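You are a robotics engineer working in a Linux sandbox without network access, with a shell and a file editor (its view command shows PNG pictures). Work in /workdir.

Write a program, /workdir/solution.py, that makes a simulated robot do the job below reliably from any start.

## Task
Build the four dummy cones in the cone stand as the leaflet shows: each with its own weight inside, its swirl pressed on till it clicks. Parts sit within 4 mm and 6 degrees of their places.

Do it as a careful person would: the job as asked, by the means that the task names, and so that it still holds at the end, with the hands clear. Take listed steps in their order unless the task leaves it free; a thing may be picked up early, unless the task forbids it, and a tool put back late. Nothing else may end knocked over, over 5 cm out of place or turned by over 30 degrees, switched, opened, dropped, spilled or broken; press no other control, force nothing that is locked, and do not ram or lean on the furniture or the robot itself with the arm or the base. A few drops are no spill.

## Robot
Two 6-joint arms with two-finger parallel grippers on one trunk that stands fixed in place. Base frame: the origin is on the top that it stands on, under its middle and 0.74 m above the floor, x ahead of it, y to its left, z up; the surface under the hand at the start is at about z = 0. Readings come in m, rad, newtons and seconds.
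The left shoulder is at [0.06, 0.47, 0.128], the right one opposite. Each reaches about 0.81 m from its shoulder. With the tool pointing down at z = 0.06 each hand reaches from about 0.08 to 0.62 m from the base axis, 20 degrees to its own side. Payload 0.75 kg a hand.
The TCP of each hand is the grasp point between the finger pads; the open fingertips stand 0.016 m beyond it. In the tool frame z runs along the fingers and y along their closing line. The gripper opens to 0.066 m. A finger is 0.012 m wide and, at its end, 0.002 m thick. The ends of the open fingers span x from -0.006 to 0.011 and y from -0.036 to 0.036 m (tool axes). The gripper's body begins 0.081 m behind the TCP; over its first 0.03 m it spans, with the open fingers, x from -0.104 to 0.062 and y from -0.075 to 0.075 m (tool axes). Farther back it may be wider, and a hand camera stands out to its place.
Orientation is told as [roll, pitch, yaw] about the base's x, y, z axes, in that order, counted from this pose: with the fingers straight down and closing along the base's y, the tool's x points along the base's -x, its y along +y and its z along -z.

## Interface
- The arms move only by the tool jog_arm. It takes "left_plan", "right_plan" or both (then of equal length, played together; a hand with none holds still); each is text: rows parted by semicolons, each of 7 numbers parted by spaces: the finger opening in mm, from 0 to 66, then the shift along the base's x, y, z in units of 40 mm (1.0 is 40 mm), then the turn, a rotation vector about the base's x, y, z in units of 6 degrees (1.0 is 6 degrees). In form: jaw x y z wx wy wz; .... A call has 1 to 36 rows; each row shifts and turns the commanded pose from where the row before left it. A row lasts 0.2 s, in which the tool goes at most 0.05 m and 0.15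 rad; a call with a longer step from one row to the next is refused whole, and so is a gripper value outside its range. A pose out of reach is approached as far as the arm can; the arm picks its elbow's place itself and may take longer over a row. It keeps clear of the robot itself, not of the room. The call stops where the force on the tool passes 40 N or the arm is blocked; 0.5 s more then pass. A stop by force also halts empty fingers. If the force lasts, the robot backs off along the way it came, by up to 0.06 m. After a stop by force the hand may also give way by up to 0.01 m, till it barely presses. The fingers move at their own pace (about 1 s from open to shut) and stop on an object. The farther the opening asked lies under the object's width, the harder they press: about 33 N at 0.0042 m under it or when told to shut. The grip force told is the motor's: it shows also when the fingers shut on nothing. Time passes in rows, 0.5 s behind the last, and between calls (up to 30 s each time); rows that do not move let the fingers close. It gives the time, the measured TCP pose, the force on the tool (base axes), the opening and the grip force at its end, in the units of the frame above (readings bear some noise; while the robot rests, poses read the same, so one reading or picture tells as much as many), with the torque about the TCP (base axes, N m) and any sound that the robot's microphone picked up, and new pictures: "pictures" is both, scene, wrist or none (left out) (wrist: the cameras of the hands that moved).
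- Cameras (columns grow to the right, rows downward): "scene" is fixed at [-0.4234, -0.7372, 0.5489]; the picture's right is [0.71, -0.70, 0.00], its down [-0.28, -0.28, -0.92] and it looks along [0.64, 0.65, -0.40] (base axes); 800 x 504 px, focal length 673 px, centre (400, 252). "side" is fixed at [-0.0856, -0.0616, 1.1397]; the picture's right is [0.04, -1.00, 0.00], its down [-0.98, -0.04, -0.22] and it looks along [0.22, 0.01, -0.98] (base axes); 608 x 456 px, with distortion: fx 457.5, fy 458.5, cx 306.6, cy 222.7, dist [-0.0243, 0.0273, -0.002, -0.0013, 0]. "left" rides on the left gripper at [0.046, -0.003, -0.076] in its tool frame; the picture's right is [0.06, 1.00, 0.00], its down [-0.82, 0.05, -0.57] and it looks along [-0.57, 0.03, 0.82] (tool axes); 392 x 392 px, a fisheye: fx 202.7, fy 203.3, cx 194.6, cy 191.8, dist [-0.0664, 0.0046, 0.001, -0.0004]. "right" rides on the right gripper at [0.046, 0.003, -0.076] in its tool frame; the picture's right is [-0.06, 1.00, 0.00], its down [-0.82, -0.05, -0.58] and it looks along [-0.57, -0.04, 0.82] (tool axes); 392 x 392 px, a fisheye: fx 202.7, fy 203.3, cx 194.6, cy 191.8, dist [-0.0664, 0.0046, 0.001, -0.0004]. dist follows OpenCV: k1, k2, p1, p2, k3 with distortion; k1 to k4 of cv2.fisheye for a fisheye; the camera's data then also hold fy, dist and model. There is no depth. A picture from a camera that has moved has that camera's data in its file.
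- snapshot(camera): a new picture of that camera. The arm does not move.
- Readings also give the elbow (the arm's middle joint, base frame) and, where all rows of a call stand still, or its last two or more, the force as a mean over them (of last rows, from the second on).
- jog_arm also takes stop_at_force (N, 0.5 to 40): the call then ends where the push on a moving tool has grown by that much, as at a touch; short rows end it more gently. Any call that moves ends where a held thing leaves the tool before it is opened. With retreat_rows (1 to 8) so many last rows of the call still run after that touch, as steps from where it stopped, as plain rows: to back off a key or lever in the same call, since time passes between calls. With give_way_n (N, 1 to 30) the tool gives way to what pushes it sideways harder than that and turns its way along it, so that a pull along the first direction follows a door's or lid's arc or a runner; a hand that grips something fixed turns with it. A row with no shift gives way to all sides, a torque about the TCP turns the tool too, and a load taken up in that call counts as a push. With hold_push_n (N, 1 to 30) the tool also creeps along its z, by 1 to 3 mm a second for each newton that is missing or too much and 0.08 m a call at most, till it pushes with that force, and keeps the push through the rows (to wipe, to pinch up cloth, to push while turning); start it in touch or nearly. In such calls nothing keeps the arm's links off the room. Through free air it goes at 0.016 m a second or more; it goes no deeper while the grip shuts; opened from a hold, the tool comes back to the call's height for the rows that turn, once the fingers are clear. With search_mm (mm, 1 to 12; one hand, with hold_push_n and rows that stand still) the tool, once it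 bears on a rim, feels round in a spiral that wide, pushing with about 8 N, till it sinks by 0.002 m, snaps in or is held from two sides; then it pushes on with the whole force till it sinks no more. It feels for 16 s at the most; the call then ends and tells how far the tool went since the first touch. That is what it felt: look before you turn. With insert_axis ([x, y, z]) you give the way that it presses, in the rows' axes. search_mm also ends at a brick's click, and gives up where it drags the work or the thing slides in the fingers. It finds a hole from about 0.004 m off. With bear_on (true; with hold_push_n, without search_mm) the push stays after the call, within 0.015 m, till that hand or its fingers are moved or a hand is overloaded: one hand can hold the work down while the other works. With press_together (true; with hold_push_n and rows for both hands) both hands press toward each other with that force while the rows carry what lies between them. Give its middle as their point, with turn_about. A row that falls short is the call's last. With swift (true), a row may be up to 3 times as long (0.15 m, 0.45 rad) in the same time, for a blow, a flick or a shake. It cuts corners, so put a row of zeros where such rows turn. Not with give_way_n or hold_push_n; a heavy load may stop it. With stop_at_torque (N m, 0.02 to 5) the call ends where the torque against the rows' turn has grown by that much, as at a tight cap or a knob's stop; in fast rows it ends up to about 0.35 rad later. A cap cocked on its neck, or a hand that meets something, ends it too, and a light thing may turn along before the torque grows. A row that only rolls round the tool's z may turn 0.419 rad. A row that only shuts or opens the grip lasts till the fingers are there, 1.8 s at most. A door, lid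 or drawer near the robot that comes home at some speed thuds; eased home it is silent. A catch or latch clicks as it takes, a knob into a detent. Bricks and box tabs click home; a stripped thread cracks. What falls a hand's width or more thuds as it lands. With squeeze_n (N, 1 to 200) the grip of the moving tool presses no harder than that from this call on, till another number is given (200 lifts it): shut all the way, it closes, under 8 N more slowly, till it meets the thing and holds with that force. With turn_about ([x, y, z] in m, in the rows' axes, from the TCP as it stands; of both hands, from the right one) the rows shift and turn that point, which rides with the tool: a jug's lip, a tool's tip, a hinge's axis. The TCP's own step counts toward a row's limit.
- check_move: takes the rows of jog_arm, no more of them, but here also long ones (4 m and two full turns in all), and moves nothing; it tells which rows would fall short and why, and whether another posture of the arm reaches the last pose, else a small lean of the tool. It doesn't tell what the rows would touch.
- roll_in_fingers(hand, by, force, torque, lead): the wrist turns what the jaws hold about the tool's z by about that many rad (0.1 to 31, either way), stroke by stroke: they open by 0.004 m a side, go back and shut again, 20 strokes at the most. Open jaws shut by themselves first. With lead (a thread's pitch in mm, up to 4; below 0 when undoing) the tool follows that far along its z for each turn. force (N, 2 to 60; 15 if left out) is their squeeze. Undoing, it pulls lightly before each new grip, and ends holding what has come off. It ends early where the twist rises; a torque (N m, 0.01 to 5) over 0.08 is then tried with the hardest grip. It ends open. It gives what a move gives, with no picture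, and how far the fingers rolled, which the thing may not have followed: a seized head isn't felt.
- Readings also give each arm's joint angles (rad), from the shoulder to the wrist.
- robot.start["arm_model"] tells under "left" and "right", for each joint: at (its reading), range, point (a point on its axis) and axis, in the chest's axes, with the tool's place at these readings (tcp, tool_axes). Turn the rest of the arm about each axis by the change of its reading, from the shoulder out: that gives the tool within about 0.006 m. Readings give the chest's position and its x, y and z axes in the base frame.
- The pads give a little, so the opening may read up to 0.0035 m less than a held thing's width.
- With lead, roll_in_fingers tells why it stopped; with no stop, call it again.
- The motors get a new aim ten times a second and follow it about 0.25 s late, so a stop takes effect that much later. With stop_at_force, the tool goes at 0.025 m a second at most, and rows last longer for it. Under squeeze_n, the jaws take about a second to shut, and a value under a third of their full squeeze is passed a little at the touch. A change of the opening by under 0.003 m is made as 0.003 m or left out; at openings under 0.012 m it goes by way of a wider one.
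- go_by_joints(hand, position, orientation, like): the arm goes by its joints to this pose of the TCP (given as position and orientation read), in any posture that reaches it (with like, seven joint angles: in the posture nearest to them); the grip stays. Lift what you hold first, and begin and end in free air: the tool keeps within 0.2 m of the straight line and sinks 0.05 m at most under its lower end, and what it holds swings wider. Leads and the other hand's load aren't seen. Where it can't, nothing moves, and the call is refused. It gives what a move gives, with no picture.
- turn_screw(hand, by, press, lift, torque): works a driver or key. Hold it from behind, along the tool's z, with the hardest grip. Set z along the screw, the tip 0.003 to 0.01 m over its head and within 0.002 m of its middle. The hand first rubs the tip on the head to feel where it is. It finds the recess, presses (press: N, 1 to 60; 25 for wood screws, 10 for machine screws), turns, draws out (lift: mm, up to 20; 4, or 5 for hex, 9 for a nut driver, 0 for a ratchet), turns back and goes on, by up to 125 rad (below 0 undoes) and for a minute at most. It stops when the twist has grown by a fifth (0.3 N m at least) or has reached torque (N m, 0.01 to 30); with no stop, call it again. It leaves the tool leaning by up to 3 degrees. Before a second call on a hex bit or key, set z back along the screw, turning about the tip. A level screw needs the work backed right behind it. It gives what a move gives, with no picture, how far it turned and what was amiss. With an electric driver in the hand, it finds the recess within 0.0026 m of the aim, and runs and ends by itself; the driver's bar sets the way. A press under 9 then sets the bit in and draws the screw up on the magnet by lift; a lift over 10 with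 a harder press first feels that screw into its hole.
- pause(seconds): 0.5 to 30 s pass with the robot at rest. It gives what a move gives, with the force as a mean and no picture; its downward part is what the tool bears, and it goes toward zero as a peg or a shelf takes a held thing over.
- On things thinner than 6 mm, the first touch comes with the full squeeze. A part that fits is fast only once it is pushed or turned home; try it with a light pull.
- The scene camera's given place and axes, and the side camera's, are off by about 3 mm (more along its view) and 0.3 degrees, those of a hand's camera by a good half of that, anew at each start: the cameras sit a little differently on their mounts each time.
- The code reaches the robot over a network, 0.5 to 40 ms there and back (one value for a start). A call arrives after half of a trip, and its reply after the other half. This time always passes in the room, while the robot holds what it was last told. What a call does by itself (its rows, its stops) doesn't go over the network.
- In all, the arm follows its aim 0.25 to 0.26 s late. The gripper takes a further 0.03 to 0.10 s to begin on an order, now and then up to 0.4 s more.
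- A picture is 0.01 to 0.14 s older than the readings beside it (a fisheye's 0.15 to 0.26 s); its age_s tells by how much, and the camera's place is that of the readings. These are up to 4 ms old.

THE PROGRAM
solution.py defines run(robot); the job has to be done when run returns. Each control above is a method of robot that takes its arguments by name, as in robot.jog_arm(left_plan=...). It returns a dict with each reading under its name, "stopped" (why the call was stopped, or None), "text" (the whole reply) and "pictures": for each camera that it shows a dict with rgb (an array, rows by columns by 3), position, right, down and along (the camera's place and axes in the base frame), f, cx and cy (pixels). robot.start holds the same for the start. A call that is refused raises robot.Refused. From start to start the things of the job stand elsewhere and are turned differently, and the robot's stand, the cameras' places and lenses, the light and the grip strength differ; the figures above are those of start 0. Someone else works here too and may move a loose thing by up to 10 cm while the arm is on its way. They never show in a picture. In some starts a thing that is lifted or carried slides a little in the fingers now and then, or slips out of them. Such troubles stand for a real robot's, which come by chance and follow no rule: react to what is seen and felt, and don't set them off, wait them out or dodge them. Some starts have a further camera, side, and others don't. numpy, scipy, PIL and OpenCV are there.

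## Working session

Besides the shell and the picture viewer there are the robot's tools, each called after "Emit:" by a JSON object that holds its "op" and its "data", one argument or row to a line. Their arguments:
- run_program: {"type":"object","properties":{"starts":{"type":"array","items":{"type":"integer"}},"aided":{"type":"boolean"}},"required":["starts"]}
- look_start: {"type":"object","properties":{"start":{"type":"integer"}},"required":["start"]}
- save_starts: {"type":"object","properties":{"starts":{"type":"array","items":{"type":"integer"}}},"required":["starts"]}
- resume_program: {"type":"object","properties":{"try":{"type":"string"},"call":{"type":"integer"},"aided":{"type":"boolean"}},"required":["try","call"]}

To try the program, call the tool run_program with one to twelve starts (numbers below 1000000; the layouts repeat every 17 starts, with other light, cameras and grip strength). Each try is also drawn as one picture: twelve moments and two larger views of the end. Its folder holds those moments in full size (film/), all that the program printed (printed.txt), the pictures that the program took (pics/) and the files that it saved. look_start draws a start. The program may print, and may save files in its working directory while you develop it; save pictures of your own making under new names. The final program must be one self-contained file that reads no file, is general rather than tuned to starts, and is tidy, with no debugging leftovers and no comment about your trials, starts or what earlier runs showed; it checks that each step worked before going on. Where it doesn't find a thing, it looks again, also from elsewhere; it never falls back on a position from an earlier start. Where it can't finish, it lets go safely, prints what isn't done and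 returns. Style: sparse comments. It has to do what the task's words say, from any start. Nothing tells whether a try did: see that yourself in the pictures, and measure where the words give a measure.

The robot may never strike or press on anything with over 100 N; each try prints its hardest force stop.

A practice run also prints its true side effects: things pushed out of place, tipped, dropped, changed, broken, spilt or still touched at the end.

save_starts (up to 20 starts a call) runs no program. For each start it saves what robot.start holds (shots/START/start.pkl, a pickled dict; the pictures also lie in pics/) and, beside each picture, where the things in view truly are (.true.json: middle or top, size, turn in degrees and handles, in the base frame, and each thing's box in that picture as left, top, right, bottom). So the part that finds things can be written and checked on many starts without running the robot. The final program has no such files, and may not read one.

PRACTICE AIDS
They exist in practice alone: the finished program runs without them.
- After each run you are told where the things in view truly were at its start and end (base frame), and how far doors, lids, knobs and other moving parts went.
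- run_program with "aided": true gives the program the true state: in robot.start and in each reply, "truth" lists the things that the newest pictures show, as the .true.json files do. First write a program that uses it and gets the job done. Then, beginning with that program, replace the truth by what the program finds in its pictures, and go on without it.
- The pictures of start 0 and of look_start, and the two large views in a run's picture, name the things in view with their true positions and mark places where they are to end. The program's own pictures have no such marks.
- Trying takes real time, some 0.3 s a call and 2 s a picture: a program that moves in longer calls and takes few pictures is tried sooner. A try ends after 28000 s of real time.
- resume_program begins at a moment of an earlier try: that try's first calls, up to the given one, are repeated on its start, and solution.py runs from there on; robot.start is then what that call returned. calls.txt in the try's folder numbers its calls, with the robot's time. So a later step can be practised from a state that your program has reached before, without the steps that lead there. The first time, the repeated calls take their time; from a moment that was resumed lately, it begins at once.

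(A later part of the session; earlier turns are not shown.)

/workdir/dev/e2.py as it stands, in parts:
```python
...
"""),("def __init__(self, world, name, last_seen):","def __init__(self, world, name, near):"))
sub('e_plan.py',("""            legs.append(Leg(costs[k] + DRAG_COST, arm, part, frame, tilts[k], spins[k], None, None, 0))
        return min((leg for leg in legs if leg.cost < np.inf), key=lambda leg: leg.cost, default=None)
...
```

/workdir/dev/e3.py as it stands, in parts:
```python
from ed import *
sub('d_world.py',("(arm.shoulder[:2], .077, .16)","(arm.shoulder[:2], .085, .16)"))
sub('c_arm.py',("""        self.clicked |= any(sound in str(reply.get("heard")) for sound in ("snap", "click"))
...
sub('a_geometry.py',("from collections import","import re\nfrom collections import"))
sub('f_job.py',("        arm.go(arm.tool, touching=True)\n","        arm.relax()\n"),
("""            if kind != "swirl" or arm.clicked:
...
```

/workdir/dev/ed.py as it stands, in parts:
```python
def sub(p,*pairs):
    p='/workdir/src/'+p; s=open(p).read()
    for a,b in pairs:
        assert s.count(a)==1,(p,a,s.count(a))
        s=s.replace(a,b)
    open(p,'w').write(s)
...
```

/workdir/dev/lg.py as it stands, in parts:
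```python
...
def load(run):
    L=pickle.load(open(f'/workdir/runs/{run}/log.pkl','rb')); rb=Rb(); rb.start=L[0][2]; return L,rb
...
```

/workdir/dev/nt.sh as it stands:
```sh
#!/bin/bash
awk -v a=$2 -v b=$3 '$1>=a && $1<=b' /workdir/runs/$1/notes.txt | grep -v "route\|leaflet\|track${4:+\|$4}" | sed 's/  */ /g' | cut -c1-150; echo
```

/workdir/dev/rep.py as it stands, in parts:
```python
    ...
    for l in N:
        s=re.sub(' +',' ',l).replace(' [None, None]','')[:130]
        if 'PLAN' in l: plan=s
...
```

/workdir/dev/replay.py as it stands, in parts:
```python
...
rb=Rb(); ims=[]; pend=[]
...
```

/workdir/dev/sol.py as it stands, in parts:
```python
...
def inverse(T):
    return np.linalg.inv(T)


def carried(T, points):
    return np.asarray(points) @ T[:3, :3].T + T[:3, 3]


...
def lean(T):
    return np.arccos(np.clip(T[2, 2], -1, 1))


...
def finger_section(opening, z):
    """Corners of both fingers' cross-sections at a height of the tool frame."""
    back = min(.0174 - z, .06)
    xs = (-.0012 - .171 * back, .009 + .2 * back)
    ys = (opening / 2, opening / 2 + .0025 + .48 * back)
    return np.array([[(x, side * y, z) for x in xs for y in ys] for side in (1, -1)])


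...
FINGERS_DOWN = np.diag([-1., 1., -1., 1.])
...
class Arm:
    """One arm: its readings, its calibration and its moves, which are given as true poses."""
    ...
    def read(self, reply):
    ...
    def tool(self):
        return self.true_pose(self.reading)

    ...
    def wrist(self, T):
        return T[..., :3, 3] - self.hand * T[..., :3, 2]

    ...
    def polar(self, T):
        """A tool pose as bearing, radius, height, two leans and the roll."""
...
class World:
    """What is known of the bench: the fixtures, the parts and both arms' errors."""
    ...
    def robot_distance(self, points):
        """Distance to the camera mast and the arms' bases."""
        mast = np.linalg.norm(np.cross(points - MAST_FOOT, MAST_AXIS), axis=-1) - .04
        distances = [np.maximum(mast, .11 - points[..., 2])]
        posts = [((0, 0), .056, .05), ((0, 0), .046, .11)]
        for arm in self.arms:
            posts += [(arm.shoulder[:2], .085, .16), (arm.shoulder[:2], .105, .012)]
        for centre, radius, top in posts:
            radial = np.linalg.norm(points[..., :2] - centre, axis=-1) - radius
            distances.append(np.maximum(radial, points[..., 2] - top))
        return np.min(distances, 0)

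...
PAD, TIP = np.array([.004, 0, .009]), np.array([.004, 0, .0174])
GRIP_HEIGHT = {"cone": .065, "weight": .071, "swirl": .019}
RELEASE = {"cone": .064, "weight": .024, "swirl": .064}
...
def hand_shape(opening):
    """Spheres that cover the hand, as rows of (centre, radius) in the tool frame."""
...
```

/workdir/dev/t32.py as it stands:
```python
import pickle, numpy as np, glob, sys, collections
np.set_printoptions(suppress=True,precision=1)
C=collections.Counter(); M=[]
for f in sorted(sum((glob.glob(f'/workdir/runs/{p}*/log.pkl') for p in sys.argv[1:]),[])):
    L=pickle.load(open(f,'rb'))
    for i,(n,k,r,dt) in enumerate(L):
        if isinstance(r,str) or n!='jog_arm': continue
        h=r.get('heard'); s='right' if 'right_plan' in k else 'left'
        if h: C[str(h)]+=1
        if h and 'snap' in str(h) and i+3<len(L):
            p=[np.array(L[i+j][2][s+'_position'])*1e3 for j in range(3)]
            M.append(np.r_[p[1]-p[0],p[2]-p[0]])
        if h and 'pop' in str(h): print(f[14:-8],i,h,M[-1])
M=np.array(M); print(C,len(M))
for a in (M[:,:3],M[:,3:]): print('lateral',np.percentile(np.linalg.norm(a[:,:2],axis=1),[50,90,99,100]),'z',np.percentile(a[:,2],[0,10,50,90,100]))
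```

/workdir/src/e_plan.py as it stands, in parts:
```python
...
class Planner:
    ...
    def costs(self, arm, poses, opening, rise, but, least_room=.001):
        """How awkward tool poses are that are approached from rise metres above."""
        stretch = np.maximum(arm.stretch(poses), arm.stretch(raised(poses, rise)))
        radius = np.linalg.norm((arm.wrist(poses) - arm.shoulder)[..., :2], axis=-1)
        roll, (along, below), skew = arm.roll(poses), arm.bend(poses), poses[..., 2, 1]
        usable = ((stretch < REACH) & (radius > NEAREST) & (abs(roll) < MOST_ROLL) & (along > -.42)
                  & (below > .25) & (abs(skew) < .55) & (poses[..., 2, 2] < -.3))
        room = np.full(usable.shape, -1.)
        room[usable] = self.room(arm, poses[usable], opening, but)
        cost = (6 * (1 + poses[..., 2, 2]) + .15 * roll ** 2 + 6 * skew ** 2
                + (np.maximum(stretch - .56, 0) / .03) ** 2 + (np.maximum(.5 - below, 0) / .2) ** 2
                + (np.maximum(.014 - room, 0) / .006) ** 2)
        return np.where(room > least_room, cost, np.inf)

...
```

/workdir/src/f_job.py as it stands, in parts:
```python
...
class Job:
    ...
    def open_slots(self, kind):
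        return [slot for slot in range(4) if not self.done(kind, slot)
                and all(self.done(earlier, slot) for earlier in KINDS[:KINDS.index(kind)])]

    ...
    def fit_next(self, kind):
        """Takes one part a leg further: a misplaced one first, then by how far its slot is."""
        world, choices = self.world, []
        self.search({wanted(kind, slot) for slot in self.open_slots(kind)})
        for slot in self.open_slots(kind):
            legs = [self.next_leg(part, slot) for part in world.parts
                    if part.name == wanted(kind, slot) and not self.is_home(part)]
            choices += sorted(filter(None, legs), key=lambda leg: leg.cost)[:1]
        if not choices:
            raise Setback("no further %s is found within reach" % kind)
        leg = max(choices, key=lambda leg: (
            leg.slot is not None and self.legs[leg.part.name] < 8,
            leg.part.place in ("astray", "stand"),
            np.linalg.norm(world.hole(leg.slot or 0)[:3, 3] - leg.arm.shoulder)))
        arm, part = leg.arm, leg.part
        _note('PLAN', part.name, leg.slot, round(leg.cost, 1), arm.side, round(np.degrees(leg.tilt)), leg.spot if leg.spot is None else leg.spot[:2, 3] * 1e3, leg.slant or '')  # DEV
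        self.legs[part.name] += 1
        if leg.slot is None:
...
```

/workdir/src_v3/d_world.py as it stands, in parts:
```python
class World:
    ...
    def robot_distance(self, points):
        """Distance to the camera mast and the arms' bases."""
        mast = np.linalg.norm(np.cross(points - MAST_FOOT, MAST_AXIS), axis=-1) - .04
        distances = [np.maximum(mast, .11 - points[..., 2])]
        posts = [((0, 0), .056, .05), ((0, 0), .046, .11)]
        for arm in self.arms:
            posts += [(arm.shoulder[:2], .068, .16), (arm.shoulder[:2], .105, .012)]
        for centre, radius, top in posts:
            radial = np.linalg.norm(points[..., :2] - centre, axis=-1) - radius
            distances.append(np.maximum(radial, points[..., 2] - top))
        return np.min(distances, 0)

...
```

Emit:
{"op": "run_program", "data": {
  "starts": [77,73,80],
  "aided": true
}}

```text
start 77: the program ran to its end; ended at 852 s after 416 calls; force stops 0; side effects: none; picture: runs/024_start77/film.png
truly, at the start (base frame, m): dummy cone middle [0.487, 0.226, 0.038], turned 21.0 degrees; ballast weight middle [0.255, -0.08, 0.044], turned -90.0 degrees; dummy cone middle [0.286, 0.416, 0.038], turned -11.0 degrees; ballast weight middle [0.255, 0.04, 0.044], turned -90.0 degrees; dummy cone middle [0.412, 0.383, 0.038], turned -2.0 degrees; ballast weight middle [0.255, -0.14, 0.044], turned -90.0 degrees; dummy cone middle [0.242, 0.18, 0.038], turned 141.0 degrees; ballast weight middle [0.255, -0.02, 0.044], turned -90.0 degrees; dummy swirl middle [0.079, -0.182, 0.035], turned -115.0 degrees; dummy swirl middle [0.256, -0.349, 0.035], turned 123.0 degrees; dummy swirl middle [0.477, -0.104, 0.035], turned -62.0 degrees; dummy swirl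 middle [0.388, -0.303, 0.035], turned 2.0 degrees; leaflet middle [0.645, -0.069, 0.133], turned -89.0 degrees
truly, at the end (base frame, m): dummy cone middle [0.39, -0.009, 0.043], turned -38.0 degrees; ballast weight middle [0.389, 0.07, 0.049], turned -60.0 degrees; dummy cone middle [0.39, 0.07, 0.043], turned -41.0 degrees; ballast weight middle [0.39, -0.01, 0.049], turned -107.0 degrees; dummy cone middle [0.391, -0.17, 0.043], turned -90.0 degrees; ballast weight middle [0.389, -0.09, 0.049], turned -104.0 degrees; dummy cone middle [0.39, -0.09, 0.043], turned 96.0 degrees; ballast weight middle [0.39, -0.17, 0.049], turned -103.0 degrees; dummy swirl middle [0.39, 0.07, 0.108], turned -71.0 degrees; dummy swirl middle [0.39, -0.009, 0.108], turned 154.0 degrees; dummy swirl middle [0.39, -0.09, 0.108], turned -47.0 degrees; dummy swirl middle [0.391, -0.17, 0.108], turned 18.0 degrees
All four cones are built.

start 73: the program ran to its end; ended at 695 s after 347 calls; force stops 0; side effects: none; picture: runs/024_start73/film.png
truly, at the start (base frame, m): dummy cone middle [0.088, 0.073, 0.038], turned -46.0 degrees; ballast weight middle [0.205, -0.03, 0.044], turned -90.0 degrees; dummy cone middle [0.165, 0.204, 0.038], turned -77.0 degrees; ballast weight middle [0.205, 0.09, 0.044], turned -90.0 degrees; dummy cone middle [0.421, 0.297, 0.038], turned -147.0 degrees; ballast weight middle [0.205, -0.09, 0.044], turned -90.0 degrees; dummy cone middle [0.014, 0.208, 0.038], turned 134.0 degrees; ballast weight middle [0.205, 0.03, 0.044], turned -90.0 degrees; dummy swirl middle [0.417, -0.12, 0.035], turned 4.0 degrees; dummy swirl middle [0.302, -0.261, 0.035], turned -148.0 degrees; dummy swirl middle [0.195, -0.272, 0.035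], turned -173.0 degrees; dummy swirl middle [0.079, -0.115, 0.035], turned 100.0 degrees; leaflet middle [0.582, 0.028, 0.133], turned -92.0 degrees
truly, at the end (base frame, m): dummy cone middle [0.339, -0.039, 0.043], turned -61.0 degrees; ballast weight middle [0.339, 0.12, 0.049], turned -57.0 degrees; dummy cone middle [0.339, 0.12, 0.043], turned -45.0 degrees; ballast weight middle [0.339, 0.04, 0.049], turned -73.0 degrees; dummy cone middle [0.339, 0.04, 0.043], turned -175.0 degrees; ballast weight middle [0.339, -0.039, 0.049], turned -107.0 degrees; dummy cone middle [0.34, -0.12, 0.043], turned -179.0 degrees; ballast weight middle [0.339, -0.12, 0.049], turned -120.0 degrees; dummy swirl middle [0.339, 0.12, 0.108], turned 138.0 degrees; dummy swirl middle [0.339, 0.04, 0.108], turned -133.0 degrees; dummy swirl middle [0.339, -0.039, 0.108], turned -166.0 degrees; dummy swirl middle [0.34, -0.12, 0.108], turned 70.0 degrees
All four cones are built.

start 80: the program ran to its end; ended at 739 s after 393 calls; force stops 0; side effects: none; picture: runs/024_start80/film.png
truly, at the start (base frame, m): dummy cone middle [0.069, 0.307, 0.038], turned -163.0 degrees; ballast weight middle [0.105, 0.02, 0.044], turned -90.0 degrees; dummy cone middle [0.233, 0.319, 0.038], turned -83.0 degrees; ballast weight middle [0.105, 0.14, 0.044], turned -90.0 degrees; dummy cone middle [0.37, 0.259, 0.038], turned -144.0 degrees; ballast weight middle [0.105, -0.04, 0.044], turned -90.0 degrees; dummy cone middle [0.348, 0.367, 0.038], turned 166.0 degrees; ballast weight middle [0.105, 0.08, 0.044], turned -90.0 degrees; dummy swirl middle [0.272, -0.212, 0.035], turned -63.0 degrees; dummy swirl middle [0.267, -0.413, 0.035], turned 155.0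 degrees; dummy swirl middle [0.006, -0.322, 0.035], turned -108.0 degrees; dummy swirl middle [0.095, -0.135, 0.035], turned 94.0 degrees; leaflet middle [0.506, -0.009, 0.133], turned -87.0 degrees
truly, at the end (base frame, m): dummy cone middle [0.24, 0.17, 0.043], turned -147.0 degrees; ballast weight middle [0.24, 0.17, 0.049], turned -60.0 degrees; dummy cone middle [0.24, 0.09, 0.043], turned -106.0 degrees; ballast weight middle [0.24, 0.091, 0.049], turned -73.0 degrees; dummy cone middle [0.24, -0.069, 0.043], turned 172.0 degrees; ballast weight middle [0.239, 0.011, 0.049], turned -74.0 degrees; dummy cone middle [0.24, 0.011, 0.043], turned 108.0 degrees; ballast weight middle [0.24, -0.07, 0.049], turned -121.0 degrees; dummy swirl middle [0.24, 0.17, 0.108], turned -78.0 degrees; dummy swirl middle [0.24, 0.09, 0.108], turned -144.0 degrees; dummy swirl middle [0.24, 0.011, 0.108], turned -78.0 degrees; dummy swirl middle [0.24, -0.069, 0.108], turned 63.0 degrees
All four cones are built.
```

```bash
cd /workdir; for s in 77 80; do echo == $s; grep -E "PLAN|SETBACK|RETRY|NOTE|Error" runs/024_start$s/notes.txt | sed 's/  */ /g; s/ \[None, None\]//; s/ None *$//' | cut -c1-70 | tr '\n' '|'; echo; done; cd dev; python3 t32.py 024
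```

```text
== 77
14 PLAN cone 3 2.5 left 0 [180. 40.] |27 PLAN cone 1 0.3 right 10|43 RETRY doubt|43 SETBACK doubt|47 NOTE found cone stand 1 [394.5 -11. 42.5] 0|63 NOTE found cone bench None [368. 417.8 37.5] 0|63 PLAN cone 1 0.4 right 10|82 PLAN cone 3 2.5 left 0 [180. 40.] |96 PLAN cone 0 0.0 left 0|113 PLAN cone 3 2.5 left 0 [180. 40.] |124 PLAN cone 2 0.0 right 0|143 RETRY doubt|143 SETBACK doubt|147 NOTE found cone stand 2 [394.5 -91.1 42.5] 0|147 PLAN cone 3 2.5 left 0 [180. 40.] |159 PLAN cone 3 0.0 right 0|176 PLAN blue 1 0.5 right 15|190 RETRY doubt|190 SETBACK doubt|194 NOTE found blue stand 1 [394.6 -11. 48.6] 0|194 PLAN blue 1 0.5 right 15|212 PLAN black 0 0.5 left 15|228 RETRY doubt|228 SETBACK doubt|232 NOTE found black stand 0 [394.7 69. 48.6] 0|232 PLAN brass 2 0.0 right 0|253 PLAN steel 3 0.0 right 0|267 RETRY doubt|267 SETBACK doubt|271 NOTE found steel stand 3 [ 394.4 -171. 48.6] 0|271 PLAN steel 3 0.0 right 0|286 PLAN pink 1 0.3 right 10|300 NOTE weak press False|302 RETRY the pink swirl is not clicked on|302 SETBACK the pink swirl is not clicked on|303 PLAN pink 1 0.7 left 20|324 PLAN cream 0 1.6 left 30|338 NOTE weak press False|340 RETRY the cream swirl is not clicked on|340 SETBACK the cream swirl is not clicked on|341 PLAN cream 0 0.5 left 5|356 PLAN green 2 0.1 right 5|377 RETRY doubt|377 SETBACK doubt|381 NOTE found green stand 2 [394.6 -91. 108. ] 0|381 PLAN brown 3 0.0 right 0|396 NOTE weak press False|398 RETRY the brown swirl is not clicked on|398 SETBACK the brown swirl is not clicked on|399 PLAN brown 3 0.7 right -10|
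== 80
17 PLAN cone 3 0.4 left 15|30 PLAN cone 2 0.0 left 0|43 RETRY doubt|43 SETBACK doubt|47 NOTE found cone stand 2 [245.4 8.5 42.5] 0|47 PLAN cone 1 0.0 left 0|61 RETRY doubt|61 SETBACK doubt|65 NOTE found cone stand 1 [245.9 88.5 42.5] 0|65 PLAN cone 1 0.0 left 0|81 PLAN cone 0 0.0 left 0|94 PLAN brass 2 0.0 left 0|111 PLAN steel 3 0.2 right 10|131 RETRY doubt|131 SETBACK doubt|135 NOTE found steel stand 3 [244.6 -71.7 48.6] 0|135 PLAN steel 3 0.0 right 0|155 PLAN blue 1 0.0 left 0|170 RETRY doubt|170 SETBACK doubt|174 NOTE found blue stand 1 [245.7 88.4 48.6] 0|174 PLAN blue 1 0.0 left 0|187 PLAN black 0 0.0 left 0|204 RETRY doubt|204 SETBACK doubt|208 NOTE found black stand 0 [246.2 168.4 48.6] 0|208 SETBACK no further weight is found within reach|209 PLAN cream 0 2.7 right 0 [340. 0.] |225 PLAN pink 1 0.6 right 15|238 NOTE weak press False|240 RETRY the pink swirl is not clicked on|240 SETBACK the pink swirl is not clicked on|241 PLAN pink 1 0.0 left 0|257 PLAN green 2 0.1 right 0|262 SETBACK the fingers met something beside the green|263 PLAN green 2 0.9 right -10|280 RETRY doubt|280 SETBACK doubt|284 NOTE found green stand 2 [245.4 8.6 108. ] 0|284 PLAN brown 3 0.0 right 0|297 NOTE weak press False|299 RETRY the brown swirl is not clicked on|299 SETBACK the brown swirl is not clicked on|300 PLAN brown 3 0.4 left 15|319 PLAN cream 0 0.1 left 5|333 NOTE weak press False|335 RETRY the cream swirl is not clicked on|335 SETBACK the cream swirl is not clicked on|336 PLAN cream 0 0.7 left -10|355 RETRY the cream swirl is not clicked on|355 SETBACK the cream swirl is not clicked on|356 PLAN cream 0 1.5 left 15|373 RETRY the cream swirl is not clicked on|373 SETBACK the cream swirl is not clicked on|374 PLAN cream 0 2.0 left 0|
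Counter({'snap': 12}) 12
lateral [0.2 0.3 0.3 0.3] z [-0.4 -0.1  0.1  0.2  0.3]
lateral [0.3 0.9 1.  1. ] z [-0.5 -0.3  0.   0.2  0.3]
```

```bash
cd /workdir/dev; ./nt.sh 024_start80 329 393 | grep -vE "settle|like|cost" | cut -c1-110; python3 - <<'EOF'
import pickle
from sol import *
np.set_printoptions(suppress=True,precision=3)
L=pickle.load(open(f'/workdir/runs/024_start80/log.pkl','rb'))
class R: start=L[0][2]
arms=[Arm(R,'left'),Arm(R,'right')]; w=World(arms); a=arms[1]
for i in (261,262,267,268):
    r=L[i][2]; a.read(r); S=hand_shape(a.opening)
    P=carried(a.reading,S[:,:3]); d=w.robot_distance(P)-S[:,3]; j=d.argmin()
    print(i,a.polar(a.reading),round(d[j]*1e3),S[j],a.wrist(a.reading)-a.shoulder,[l[58:170] for l in r['text'].split('\n') if "body" in l], r['stopped'])
EOF
```

```text
331 down 4 True [ 0.5 -0.4 1. 1.6 -1.7 -0. ] [ 1. -0.4 2.1]
333 NOTE weak press False
335 placed cream 0 0.74 [ 0.7 -0.2 2.6 4.1 -3.9 -0. ]
335 RETRY the cream swirl is not clicked on None
335 SETBACK the cream swirl is not clicked on [None, None]
336 PLAN cream 0 0.7 left -10 None 
337 refit 0.76
337 sight cream [247.5 167.6 108.3] [ 0. 76.] 0
339 refit 0.58
339 sight cream [247.8 166.8 108.3] [ 0. 58.] 0
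340 grip 0.0524
340 inhand 0.87
340 hold [ 1.9 0.1 -1.7 -0.8 1.8 -0.1] 0.0524 True
347 down 4 True [ 0.8 -2.4 2.4 -8.9 -3. -0. ] [0.5 0.4 2.4]
348 press 12 [ 0.7 -1. 2.2 -5.6 -4.6 -1.6] [ 0.2 0.1 13.6] False
349 press 20 [ 0.8 -1. 2. -7.4 -5.6 -1.6] [ 0.3 0.1 20.1] False
350 press 27 [ 0.8 -1. 2. -7.4 -5.6 -1.6] [ 0.6 0.6 22.1] False
351 press 33 [ 0.9 -1.1 1.9 -8.3 -6.1 -1.6] [ 0.5 1.1 27.5] False
352 press 39 [ 1.1 -1.4 1.8 -10. -7.1 -1.6] [ 1.8 -1. 36.8] False
355 placed cream 0 0.9 [ 0.8 -0.1 2.2 0.4 -3.2 -0. ]
355 RETRY the cream swirl is not clicked on None
355 SETBACK the cream swirl is not clicked on [None, None]
356 PLAN cream 0 1.5 left 15 None 
357 refit 0.78
357 sight cream [247.9 167.4 108.4] [ 0. 78.] 0
359 refit 0.8
359 sight cream [247.1 167.6 109. ] [ 0. 80.] 0
360 grip 0.0524
360 inhand 0.88
360 hold [-0.4 0.3 -0.9 0.5 7.9 -0.1] 0.0524 True
365 down 4 True [ 0.7 0.4 -0.4 0.4 -1.4 0. ] [-0.9 0.1 2. ]
366 press 12 [ 0.2 0.8 1.5 0.4 -1.4 0. ] [-0.2 0.7 14.4] False
367 press 20 [ 0.3 0.6 1.4 -0. -4.8 -1.3] [ 2.1 -0.6 22. ] False
368 press 27 [ 0.3 0.8 1.3 0. -2.8 -2.7] [ 1.2 -2.9 27.9] False
369 press 33 [ 0.3 0.9 1.2 1. -4.5 -4.3] [ 1.6 -2.5 30.4] False
370 press 39 [ 0.3 1.1 1.1 1.8 -4. -4.3] [ 3.4 -3.4 36.3] False
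373 placed cream 0 0.75 [ 0.1 0.3 2.7 2.1 1.2 -0. ]
373 RETRY the cream swirl is not clicked on None
373 SETBACK the cream swirl is not clicked on [None, None]
374 PLAN cream 0 2.0 left 0 None 
375 refit 0.74
375 sight cream [247.3 168. 108.2] [ 0. 74.] 0
377 refit 0.56
377 sight cream [247.4 167.5 108.9] [ 0. 56.] 0
379 grip 0.0524
379 inhand 0.59
379 hold [ -0.9 0.3 0.8 1. -12.8 0. ] 0.0524 True
386 down 4 True [ 1.5 -1. 0.4 -5.4 1.4 0. ] [ 0. -0.4 1.6]
387 press 12 [ 1.3 -0.8 0.3 -7.4 -5.3 -0.2] [ 2.2 -2.1 7.9] False
388 press 20 [ 1.4 -1.1 -0.1 -9.1 -6.2 -0.2] [ 0.6 -1.1 18. ] False
389 press 27 [ 1.8 -1.2 -0.8 -12.6 -8.2 -0.2] [ 5.1 -4.9 20.5] True
392 placed cream 0 0.76 [ 0.9 -0.5 0.1 -10. -3.6 0. ]

261 [ 1.922  0.154  0.065  0.022  0.021 -0.658] 15 [ 0.052  0.    -0.082  0.018] [-0.05   0.15   0.136] [] None
262 [ 1.919  0.157  0.051  0.02   0.018 -0.655] 18 [ 0.052  0.    -0.082  0.018] [-0.051  0.152  0.122] [" row 4 (row 4: the arm would meet the robot's body; short by 0.003 m and 0.0 rad)"] None
267 [ 1.926  0.157  0.026  0.033  0.189 -0.138] 19 [ 0.052  0.    -0.082  0.018] [-0.062  0.185  0.095] [] None
268 [ 1.925  0.156  0.026  0.033  0.189 -0.136] 18 [ 0.052  0.    -0.082  0.018] [-0.061  0.184  0.094] [] None
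```

```bash
cd /workdir/dev; python3 - <<'EOF'
import pickle
L=pickle.load(open(f'/workdir/runs/024_start80/log.pkl','rb'))
first=True
for i in range(326,394):
    n,k,r,dt=L[i]
    if not r.get('pictures'): continue
    T=[t for t in r.get('truth',[])]
    if first: print(T[0]); first=False
    out=[]
    for t in T:
        c=[v for kk,v in t.items() if kk in('centre','middle','center','position')]
        if c and abs(c[0][1]-.17)<.02 and abs(c[0][0]-.24)<.03: out.append((t['name'][-6:],c[0],{kk:v for kk,v in t.items() if 'tilt' in kk or 'lean' in kk}))
    print(i,*out)
EOF
```

```text
{'name': 'dummy cone', 'centre': [0.24, 0.169, 0.043], 'size': [0.055, 0.055, 0.076], 'yaw': -147.0, 'tilt': 0, 'foot_top_z': [0.005, 0.081]}
326 ('y cone', [0.24, 0.169, 0.043], {'tilt': 0}) ('weight', [0.24, 0.168, 0.049], {'tilt': 0})
328 ('y cone', [0.24, 0.169, 0.043], {'tilt': 0}) ('weight', [0.24, 0.168, 0.049], {'tilt': 0}) (' swirl', [0.241, 0.166, 0.163], {'tilt': 2})
329 ('y cone', [0.24, 0.169, 0.043], {'tilt': 0}) ('weight', [0.24, 0.168, 0.049], {'tilt': 0}) (' swirl', [0.24, 0.169, 0.135], {'tilt': 1})
335 ('y cone', [0.24, 0.169, 0.043], {'tilt': 0}) ('weight', [0.24, 0.169, 0.049], {'tilt': 0}) (' swirl', [0.24, 0.169, 0.109], {'tilt': 0})
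337 ('y cone', [0.24, 0.169, 0.043], {'tilt': 0}) ('weight', [0.24, 0.169, 0.049], {'tilt': 0}) (' swirl', [0.24, 0.169, 0.109], {'tilt': 0})
339 ('y cone', [0.24, 0.169, 0.043], {'tilt': 0}) ('weight', [0.24, 0.169, 0.049], {'tilt': 0}) (' swirl', [0.24, 0.169, 0.109], {'tilt': 0})
340 ('y cone', [0.24, 0.169, 0.043], {'tilt': 0}) ('weight', [0.24, 0.169, 0.049], {'tilt': 0}) (' swirl', [0.24, 0.169, 0.109], {'tilt': 0})
342 ('y cone', [0.24, 0.169, 0.043], {'tilt': 0}) ('weight', [0.24, 0.169, 0.049], {'tilt': 0}) (' swirl', [0.24, 0.169, 0.149], {'tilt': 0})
343 ('y cone', [0.24, 0.169, 0.043], {'tilt': 0}) ('weight', [0.24, 0.169, 0.049], {'tilt': 0}) (' swirl', [0.239, 0.17, 0.135], {'tilt': 1})
355 ('y cone', [0.24, 0.169, 0.043], {'tilt': 0}) ('weight', [0.24, 0.169, 0.049], {'tilt': 0}) (' swirl', [0.24, 0.169, 0.109], {'tilt': 0})
357 ('y cone', [0.24, 0.169, 0.043], {'tilt': 0}) ('weight', [0.24, 0.169, 0.049], {'tilt': 0}) (' swirl', [0.24, 0.169, 0.109], {'tilt': 0})
359 ('y cone', [0.24, 0.169, 0.043], {'tilt': 0}) ('weight', [0.24, 0.169, 0.049], {'tilt': 0}) (' swirl', [0.24, 0.169, 0.109], {'tilt': 0})
360 ('y cone', [0.24, 0.17, 0.043], {'tilt': 0}) ('weight', [0.241, 0.169, 0.049], {'tilt': 0}) (' swirl', [0.241, 0.169, 0.109], {'tilt': 0})
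362 ('y cone', [0.24, 0.169, 0.043], {'tilt': 0}) ('weight', [0.24, 0.169, 0.049], {'tilt': 0}) (' swirl', [0.239, 0.169, 0.149], {'tilt': 0})
363 ('y cone', [0.24, 0.169, 0.043], {'tilt': 0}) ('weight', [0.24, 0.169, 0.049], {'tilt': 0}) (' swirl', [0.239, 0.169, 0.137], {'tilt': 1})
373 ('y cone', [0.24, 0.17, 0.043], {'tilt': 0}) ('weight', [0.24, 0.169, 0.049], {'tilt': 0}) (' swirl', [0.239, 0.17, 0.109], {'tilt': 0})
375 ('y cone', [0.24, 0.17, 0.043], {'tilt': 0}) ('weight', [0.24, 0.169, 0.049], {'tilt': 0}) (' swirl', [0.239, 0.17, 0.109], {'tilt': 0})
377 ('y cone', [0.24, 0.17, 0.043], {'tilt': 0}) ('weight', [0.24, 0.169, 0.049], {'tilt': 0}) (' swirl', [0.239, 0.17, 0.109], {'tilt': 0})
379 ('y cone', [0.24, 0.17, 0.043], {'tilt': 0}) ('weight', [0.24, 0.17, 0.049], {'tilt': 0}) (' swirl', [0.24, 0.171, 0.11], {'tilt': 0})
381 ('y cone', [0.24, 0.17, 0.043], {'tilt': 0}) ('weight', [0.24, 0.169, 0.049], {'tilt': 0}) (' swirl', [0.239, 0.171, 0.151], {'tilt': 0})
382 ('y cone', [0.24, 0.17, 0.043], {'tilt': 0}) ('weight', [0.24, 0.169, 0.049], {'tilt': 0}) (' swirl', [0.236, 0.171, 0.139], {'tilt': 1})
392 ('y cone', [0.24, 0.17, 0.043], {'tilt': 0}) ('weight', [0.24, 0.17, 0.049], {'tilt': 0}) (' swirl', [0.24, 0.17, 0.108], {'tilt': 0})
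```

```bash
cd /workdir/dev; python3 - <<'EOF'
import pickle
from sol import *
np.set_printoptions(suppress=True,precision=1)
L=pickle.load(open(f'/workdir/runs/024_start80/log.pkl','rb'))
class R: start=L[0][2]
a=Arm(R,'left')
for i in (332,352,370,388,389)+tuple(i for i,l in enumerate(L) if 'snap' in str(l[2].get('heard')) and 'left_plan' in l[1]):
    a.read(L[i][2]); P=carried(a.reading,finger_section(a.opening,.0174).reshape(-1,3))
    print(i,a.reading[:3,3]*1e3,np.degrees(lean(a.reading@FINGERS_DOWN)).round(),'pad z',carried(a.reading,PAD)[2].round(4),'tips',P[:,2]*1e3)
EOF
cat replay.py
```

```text
332 [245.1 173.  103.2] 3.0 pad z 0.094 tips [86.  86.  85.5 85.5 85.8 85.8 85.3 85.3]
352 [246.8 169.5  98.7] 12.0 pad z 0.0907 tips [81.4 81.4 83.5 83.5 81.5 81.5 83.6 83.6]
370 [244.  175.1  97. ] 13.0 pad z 0.0873 tips [80.5 80.5 78.2 78.2 80.1 80.1 77.8 77.8]
388 [244.7 173.6 100.3] 3.0 pad z 0.0915 tips [82.9 82.9 83.4 83.4 82.8 82.8 83.3 83.3]
389 [245.1 173.5  99.5] 3.0 pad z 0.0907 tips [82.1 82.1 82.6 82.6 82.  82.  82.5 82.5]
254 [246.3  93.  100.9] 3.0 pad z 0.0921 tips [83.6 83.6 84.1 84.1 83.3 83.3 83.8 83.8]
316 [245.  -62.9  98.6] 12.0 pad z 0.089 tips [81.9 81.9 79.8 79.8 81.8 81.8 79.7 79.7]
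389 [245.1 173.5  99.5] 3.0 pad z 0.0907 tips [82.1 82.1 82.6 82.6 82.  82.  82.5 82.5]
# replays a logged run through the program that made it and draws what it believed
import sys,pickle,importlib.util,os
from lg import overlay,montage,np,cv2
run=sys.argv[1]; want=set(eval(sys.argv[2])) if len(sys.argv)>2 else set()
src=f'/workdir/runs/{run}/sol.py'
if not os.path.exists(src) or os.environ.get('NEW'): src='/workdir/dev/sol.py'
spec=importlib.util.spec_from_file_location('old',src); S=importlib.util.module_from_spec(spec); spec.loader.exec_module(S)
L=pickle.load(open(f'/workdir/runs/{run}/log.pkl','rb'))
class End(BaseException): pass
class Rb:
    start=L[0][2]; i=0
    class Refused(Exception): pass
    def __getattr__(s,name):
        def call(**kw):
            s.i+=1
            if s.i>=len(L) or (want and s.i>max(want)): raise End
            n,k,r,d=L[s.i]
            if n!=name: print('diverged at',s.i,n,name); raise End
            if isinstance(r,str): raise s.Refused(r)
            return r
        return call
rb=Rb(); ims=[]; pend=[]
ji=S.Job.__init__
def jinit(s,r):
    global J; J=s; ji(s,r)
S.Job.__init__=jinit
rb.start['pictures'].setdefault('side',None) if hasattr(S,'NOSIDE') else 0
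init=S.Picture.__init__
def flush():
    for i,p in pend: ims.append(overlay(J.world,p,str(i)))
    pend.clear()
def hook(s,d):
    flush(); init(s,d)
    if rb.i in want: pend.append((rb.i,s))
S.Picture.__init__=hook
rd=S.Arm.read
def read(s,r): flush(); rd(s,r)
S.Arm.read=read
if os.environ.get('V'): S._note=lambda *a: print(rb.i,*a) if rb.i in want else None
try: S._run(rb)
except End: pass
except Exception as e: import traceback; print(traceback.format_exc()[-700:])
flush()
if ims: cv2.imwrite('/workdir/v/a.png',montage(ims,min(len(ims),int(os.environ.get('C',4)))))

if os.environ.get('X'): exec(open(os.environ['X']).read())
```

```bash
cd /workdir/dev; sed -e 's/^try: S._run(rb)/exec(open("hk.py").read())\ntry: S._run(rb)/' replay.py > replay2.py; cat > hk.py <<'EOF'
np.set_printoptions(suppress=True,precision=1)
rel=S.Arm.relax
def relax(a):
    P=S.carried(S.inverse(a.hold),S.finger_section(a.opening,.0174)[:,::2].reshape(-1,3)); Q=S.carried(a.tool,S.finger_section(a.opening,.0174)[:,::2].reshape(-1,3))
    print(run,rb.i,a.held.name,a.side[0],'tilt',round(np.degrees(S.lean(a.tool@S.FINGERS_DOWN))),'tips in part z',P[:2,2]*1e3,'x',P[:2,0]*1e3,'world',Q[:,2].min().round(4),'F',a.force,a.clicked,flush=True); rel(a)
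S.Arm.relax=relax
EOF
export OMP_NUM_THREADS=1; (timeout 550 python3 replay2.py 024_start80 > o1.txt; timeout 200 python3 replay2.py 023_start99 >> o1.txt) & (timeout 270 python3 replay2.py 023_start70 > o2.txt;  timeout 270 python3 replay2.py 023_start77 >> o2.txt); wait; cat o1.txt o2.txt
```

```text
024_start80 237 pink r tilt 16 tips in part z [11.7  9.1] x [ 7.1 -2.7] world 0.0832 F [-0.1  2.  14.9] False
024_start80 254 pink l tilt 0 tips in part z [11.6 11.8] x [ 4.2 -6. ] world 0.0839 F [ 3.2 -6.5 18.7] True
024_start80 277 green r tilt 9 tips in part z [ 8.8 10.5] x [ 3.9 -6.1] world 0.0829 F [ 2.4  2.7 19.4] True
024_start80 296 brown r tilt 0 tips in part z [9.6 9.6] x [ 3.6 -6.6] world 0.0841 F [ 1.4  0.4 11.5] False
024_start80 316 brown l tilt 14 tips in part z [11.   8.4] x [ 7.3 -2.5] world 0.0819 F [ 3.  -9.4 24.5] True
024_start80 332 cream l tilt 5 tips in part z [12.3 11.5] x [ 6.3 -3.8] world 0.0861 F [ 0.7  0.2 17.8] False
024_start80 352 cream l tilt 9 tips in part z [5.3 7.1] x [ 4.2 -5.8] world 0.0801 F [ 1.8 -1.  36.8] False
024_start80 370 cream l tilt 15 tips in part z [9.3 6.6] x [ 7.5 -2.3] world 0.0805 F [ 3.4 -3.4 36.3] False
024_start80 389 cream l tilt 0 tips in part z [10.4 10.6] x [ 2.6 -7.6] world 0.0825 F [ 5.1 -4.9 20.5] True
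All four cones are built.
023_start99 207 pink r tilt 21 tips in part z [13.   9.3] x [ 7.3 -2.2] world 0.0836 F [ 6.6 11.8 21.5] True
023_start99 225 green r tilt 5 tips in part z [9.2 8.3] x [ 6.6 -3.6] world 0.0817 F [ 0.  -1.4 20.5] True
023_start99 240 brown r tilt 1 tips in part z [10.7 10.7] x [ 5.1 -5.1] world 0.0843 F [ 3.5  4.5 21.8] True
023_start99 256 cream l tilt 0 tips in part z [11.8 11.8] x [ 4.9 -5.3] world 0.0857 F [ 3.7 -2.1 25. ] True
All four cones are built.
023_start70 170 cream r tilt 16 tips in part z [12.1  9.3] x [ 7.1 -2.7] world 0.0831 F [ 9.7 13.4 25.1] True
023_start70 188 pink r tilt 5 tips in part z [9.9 9. ] x [ 6.7 -3.4] world 0.0826 F [ 3.7  5.8 19.9] True
023_start70 206 green r tilt 1 tips in part z [10.8 10.7] x [ 5.6 -4.6] world 0.0849 F [ 3.9  2.9 21.6] True
023_start70 221 brown r tilt 9 tips in part z [ 9.6 11.3] x [ 3.6 -6.4] world 0.0837 F [ 4.7  4.  18.6] True
All four cones are built.
023_start77 198 pink r tilt 11 tips in part z [12.7 10.7] x [ 7.8 -2.2] world 0.0842 F [ 1.6  2.8 20.6] True
023_start77 215 cream l tilt 27 tips in part z [14.4  9.8] x [ 8.6 -0.5] world 0.083 F [ 3.1 -3.5 19.7] True
023_start77 236 green r tilt 5 tips in part z [11.  10.1] x [ 5.9 -4.3] world 0.0836 F [ 3.2  2.9 22.1] True
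023_start77 250 brown r tilt 1 tips in part z [10.7 10.7] x [ 4.8 -5.4] world 0.0841 F [ 4.5  2.9 20.4] True
All four cones are built.
```

```bash
cd /workdir/dev; python3 - <<'EOF'
from ed import *
sub('d_world.py',("(arm.shoulder[:2], .085, .16)","(arm.shoulder[:2], .068, .16)"))
sub('e_plan.py',('"swirl": .019}','"swirl": .0205}'))
EOF
bash build.sh; cat > t30.py <<'EOF'
import pickle, numpy as np, glob, sys
from sol import *
np.set_printoptions(suppress=True,precision=3)
S=np.array([(.062,y,-.096) for y in (-.075,.075)])
for f in sorted(glob.glob('/workdir/runs/01[3-9]*/log.pkl')+glob.glob('/workdir/runs/02*/log.pkl')):
    L=pickle.load(open(f,'rb'))
    class R: start=L[0][2]
    arms=[Arm(R,'left'),Arm(R,'right')]; w=World(arms); low=(1,)
    for i,(n,k,r,dt) in enumerate(L):
        if isinstance(r,str) or n!='jog_arm': continue
        a=arms['right_plan' in k]; a.read(r)
        P=carried(a.reading,S); d=w.robot_distance(P); j=d.argmin()
        if "robot's body" in r['text']:
            print(f[14:-8],i,a.side,a.reading[:3,3],'room',round(d[j]*1e3),P[j])
        elif d[j]<low[0]: low=(d[j],i,a.side,P[j])
    if low[0]<.03: print('   ok',f[14:-8],round(low[0]*1e3),*low[1:])
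EOF
python3 t30.py
```

```text
   ok 013_start5 -3 18 right [-0.001  0.026  0.154]
   ok 014_start0 1 47 right [-0.05   0.037  0.159]
   ok 014_start12 23 100 right [0.034 0.003 0.165]
   ok 014_start15 29 88 right [ 0.04  -0.009  0.162]
   ok 014_start5 -2 18 right [-0.001  0.027  0.155]
015_start28 49 right [-0.006  0.1    0.084] room -17 [-0.058  0.008  0.172]
   ok 015_start28 -23 45 right [-0.061  0.008  0.203]
   ok 015_start29 27 94 right [0.034 0.011 0.174]
   ok 016_start18 19 176 right [0.055 0.035 0.114]
   ok 016_start21 20 229 left [ 0.048 -0.045  0.11 ]
   ok 017_start30 27 87 right [ 0.039 -0.005  0.16 ]
   ok 017_start31 15 205 right [0.057 0.02  0.123]
017_start32 91 right [ 0.088 -0.024  0.043] room 85 [ 0.064 -0.114  0.142]
017_start32 95 right [ 0.089 -0.017  0.059] room 88 [ 0.061 -0.12   0.144]
017_start32 102 left [ 0.087 -0.019  0.044] room 68 [0.088 0.009 0.178]
017_start32 113 right [ 0.086 -0.036  0.043] room 77 [ 0.035 -0.117  0.141]
   ok 017_start32 28 79 right [ 0.04  -0.009  0.159]
   ok 017_start34 -11 49 right [0.005 0.015 0.13 ]
   ok 017_start35 20 144 right [0.056 0.035 0.119]
   ok 017_start38 14 129 right [0.032 0.021 0.124]
   ok 017_start39 -2 20 right [-0.     0.026  0.156]
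   ok 017_start40 21 155 right [ 0.14  -0.43   0.115]
   ok 018_start42 -10 67 left [0.01  0.035 0.095]
   ok 018_start43 30 301 left [ 0.005 -0.077  0.08 ]
   ok 018_start44 9 138 right [-0.036 -0.04   0.267]
   ok 018_start46 9 127 left [ 0.045 -0.031  0.111]
   ok 018_start47 13 115 right [ 0.021 -0.01   0.167]
   ok 019_start45 16 302 left [0.062 0.006 0.126]
   ok 019_start46 14 299 left [0.012 0.059 0.098]
019_start48 399 right [ 0.138 -0.349  0.04 ] room 23 [ 0.147 -0.442  0.14 ]
   ok 019_start48 23 398 right [ 0.147 -0.443  0.166]
   ok 019_start49 26 78 right [ 0.038 -0.008  0.161]
   ok 019_start52 0 613 left [0.044 0.004 0.11 ]
   ok 021_start64 29 86 right [ 0.041 -0.004  0.161]
021_start65 391 right [ 0.138 -0.349  0.041] room 22 [ 0.146 -0.443  0.14 ]
   ok 021_start65 15 69 left [-0.006  0.009  0.261]
   ok 021_start66 28 85 right [ 0.04  -0.012  0.16 ]
   ok 021_start67 3 217 left [-0.025  0.015  0.272]
   ok 021_start68 4 266 left [-0.    -0.027  0.174]
   ok 021_start69 2 415 left [0.042 0.007 0.112]
022_start70 231 right [ 0.207 -0.45   0.047] room 8 [ 0.128 -0.503  0.145]
   ok 022_start70 8 230 right [ 0.128 -0.504  0.164]
   ok 022_start72 14 217 left [0.047 0.001 0.124]
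   ok 022_start73 -2 20 right [-0.     0.026  0.154]
   ok 022_start74 22 160 right [ 0.14  -0.429  0.114]
   ok 022_start78 -7 204 left [ 0.01  -0.018  0.121]
   ok 022_start80 16 170 right [ 0.081 -0.389  0.15 ]
   ok 023_start76 23 57 left [0.043 0.381 0.17 ]
   ok 023_start93 16 61 left [0.129 0.421 0.173]
   ok 024_start73 -2 19 right [-0.001  0.025  0.157]
   ok 024_start77 29 329 left [ 0.008 -0.078  0.079]
024_start80 262 right [ 0.006 -0.323  0.051] room 0 [ 0.06  -0.402  0.148]
   ok 024_start80 2 261 right [ 0.061 -0.405  0.162]
```

```bash
cd /workdir/dev; python3 - <<'EOF'
from ed import *
sub('e_plan.py',("""        radius = np.linalg.norm((arm.wrist(poses) - arm.shoulder)[..., :2], axis=-1)
""","""        radius, tool_radius = (np.linalg.norm((point - arm.shoulder)[..., :2], axis=-1)
                               for point in (arm.wrist(poses), poses[..., :3, 3]))
"""),
("""                + (np.maximum(.014 - room, 0) / .006) ** 2)
""","""                + (np.maximum(.34 - radius - tool_radius, 0) / .024) ** 2
                + (np.maximum(.014 - room, 0) / .006) ** 2)
"""))
sub('f_job.py',("""        if not choices:
            raise""","""        if not self.open_slots(kind):
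            return
        if not choices:
            raise"""))
EOF
bash build.sh
```

```text
(no output)
```

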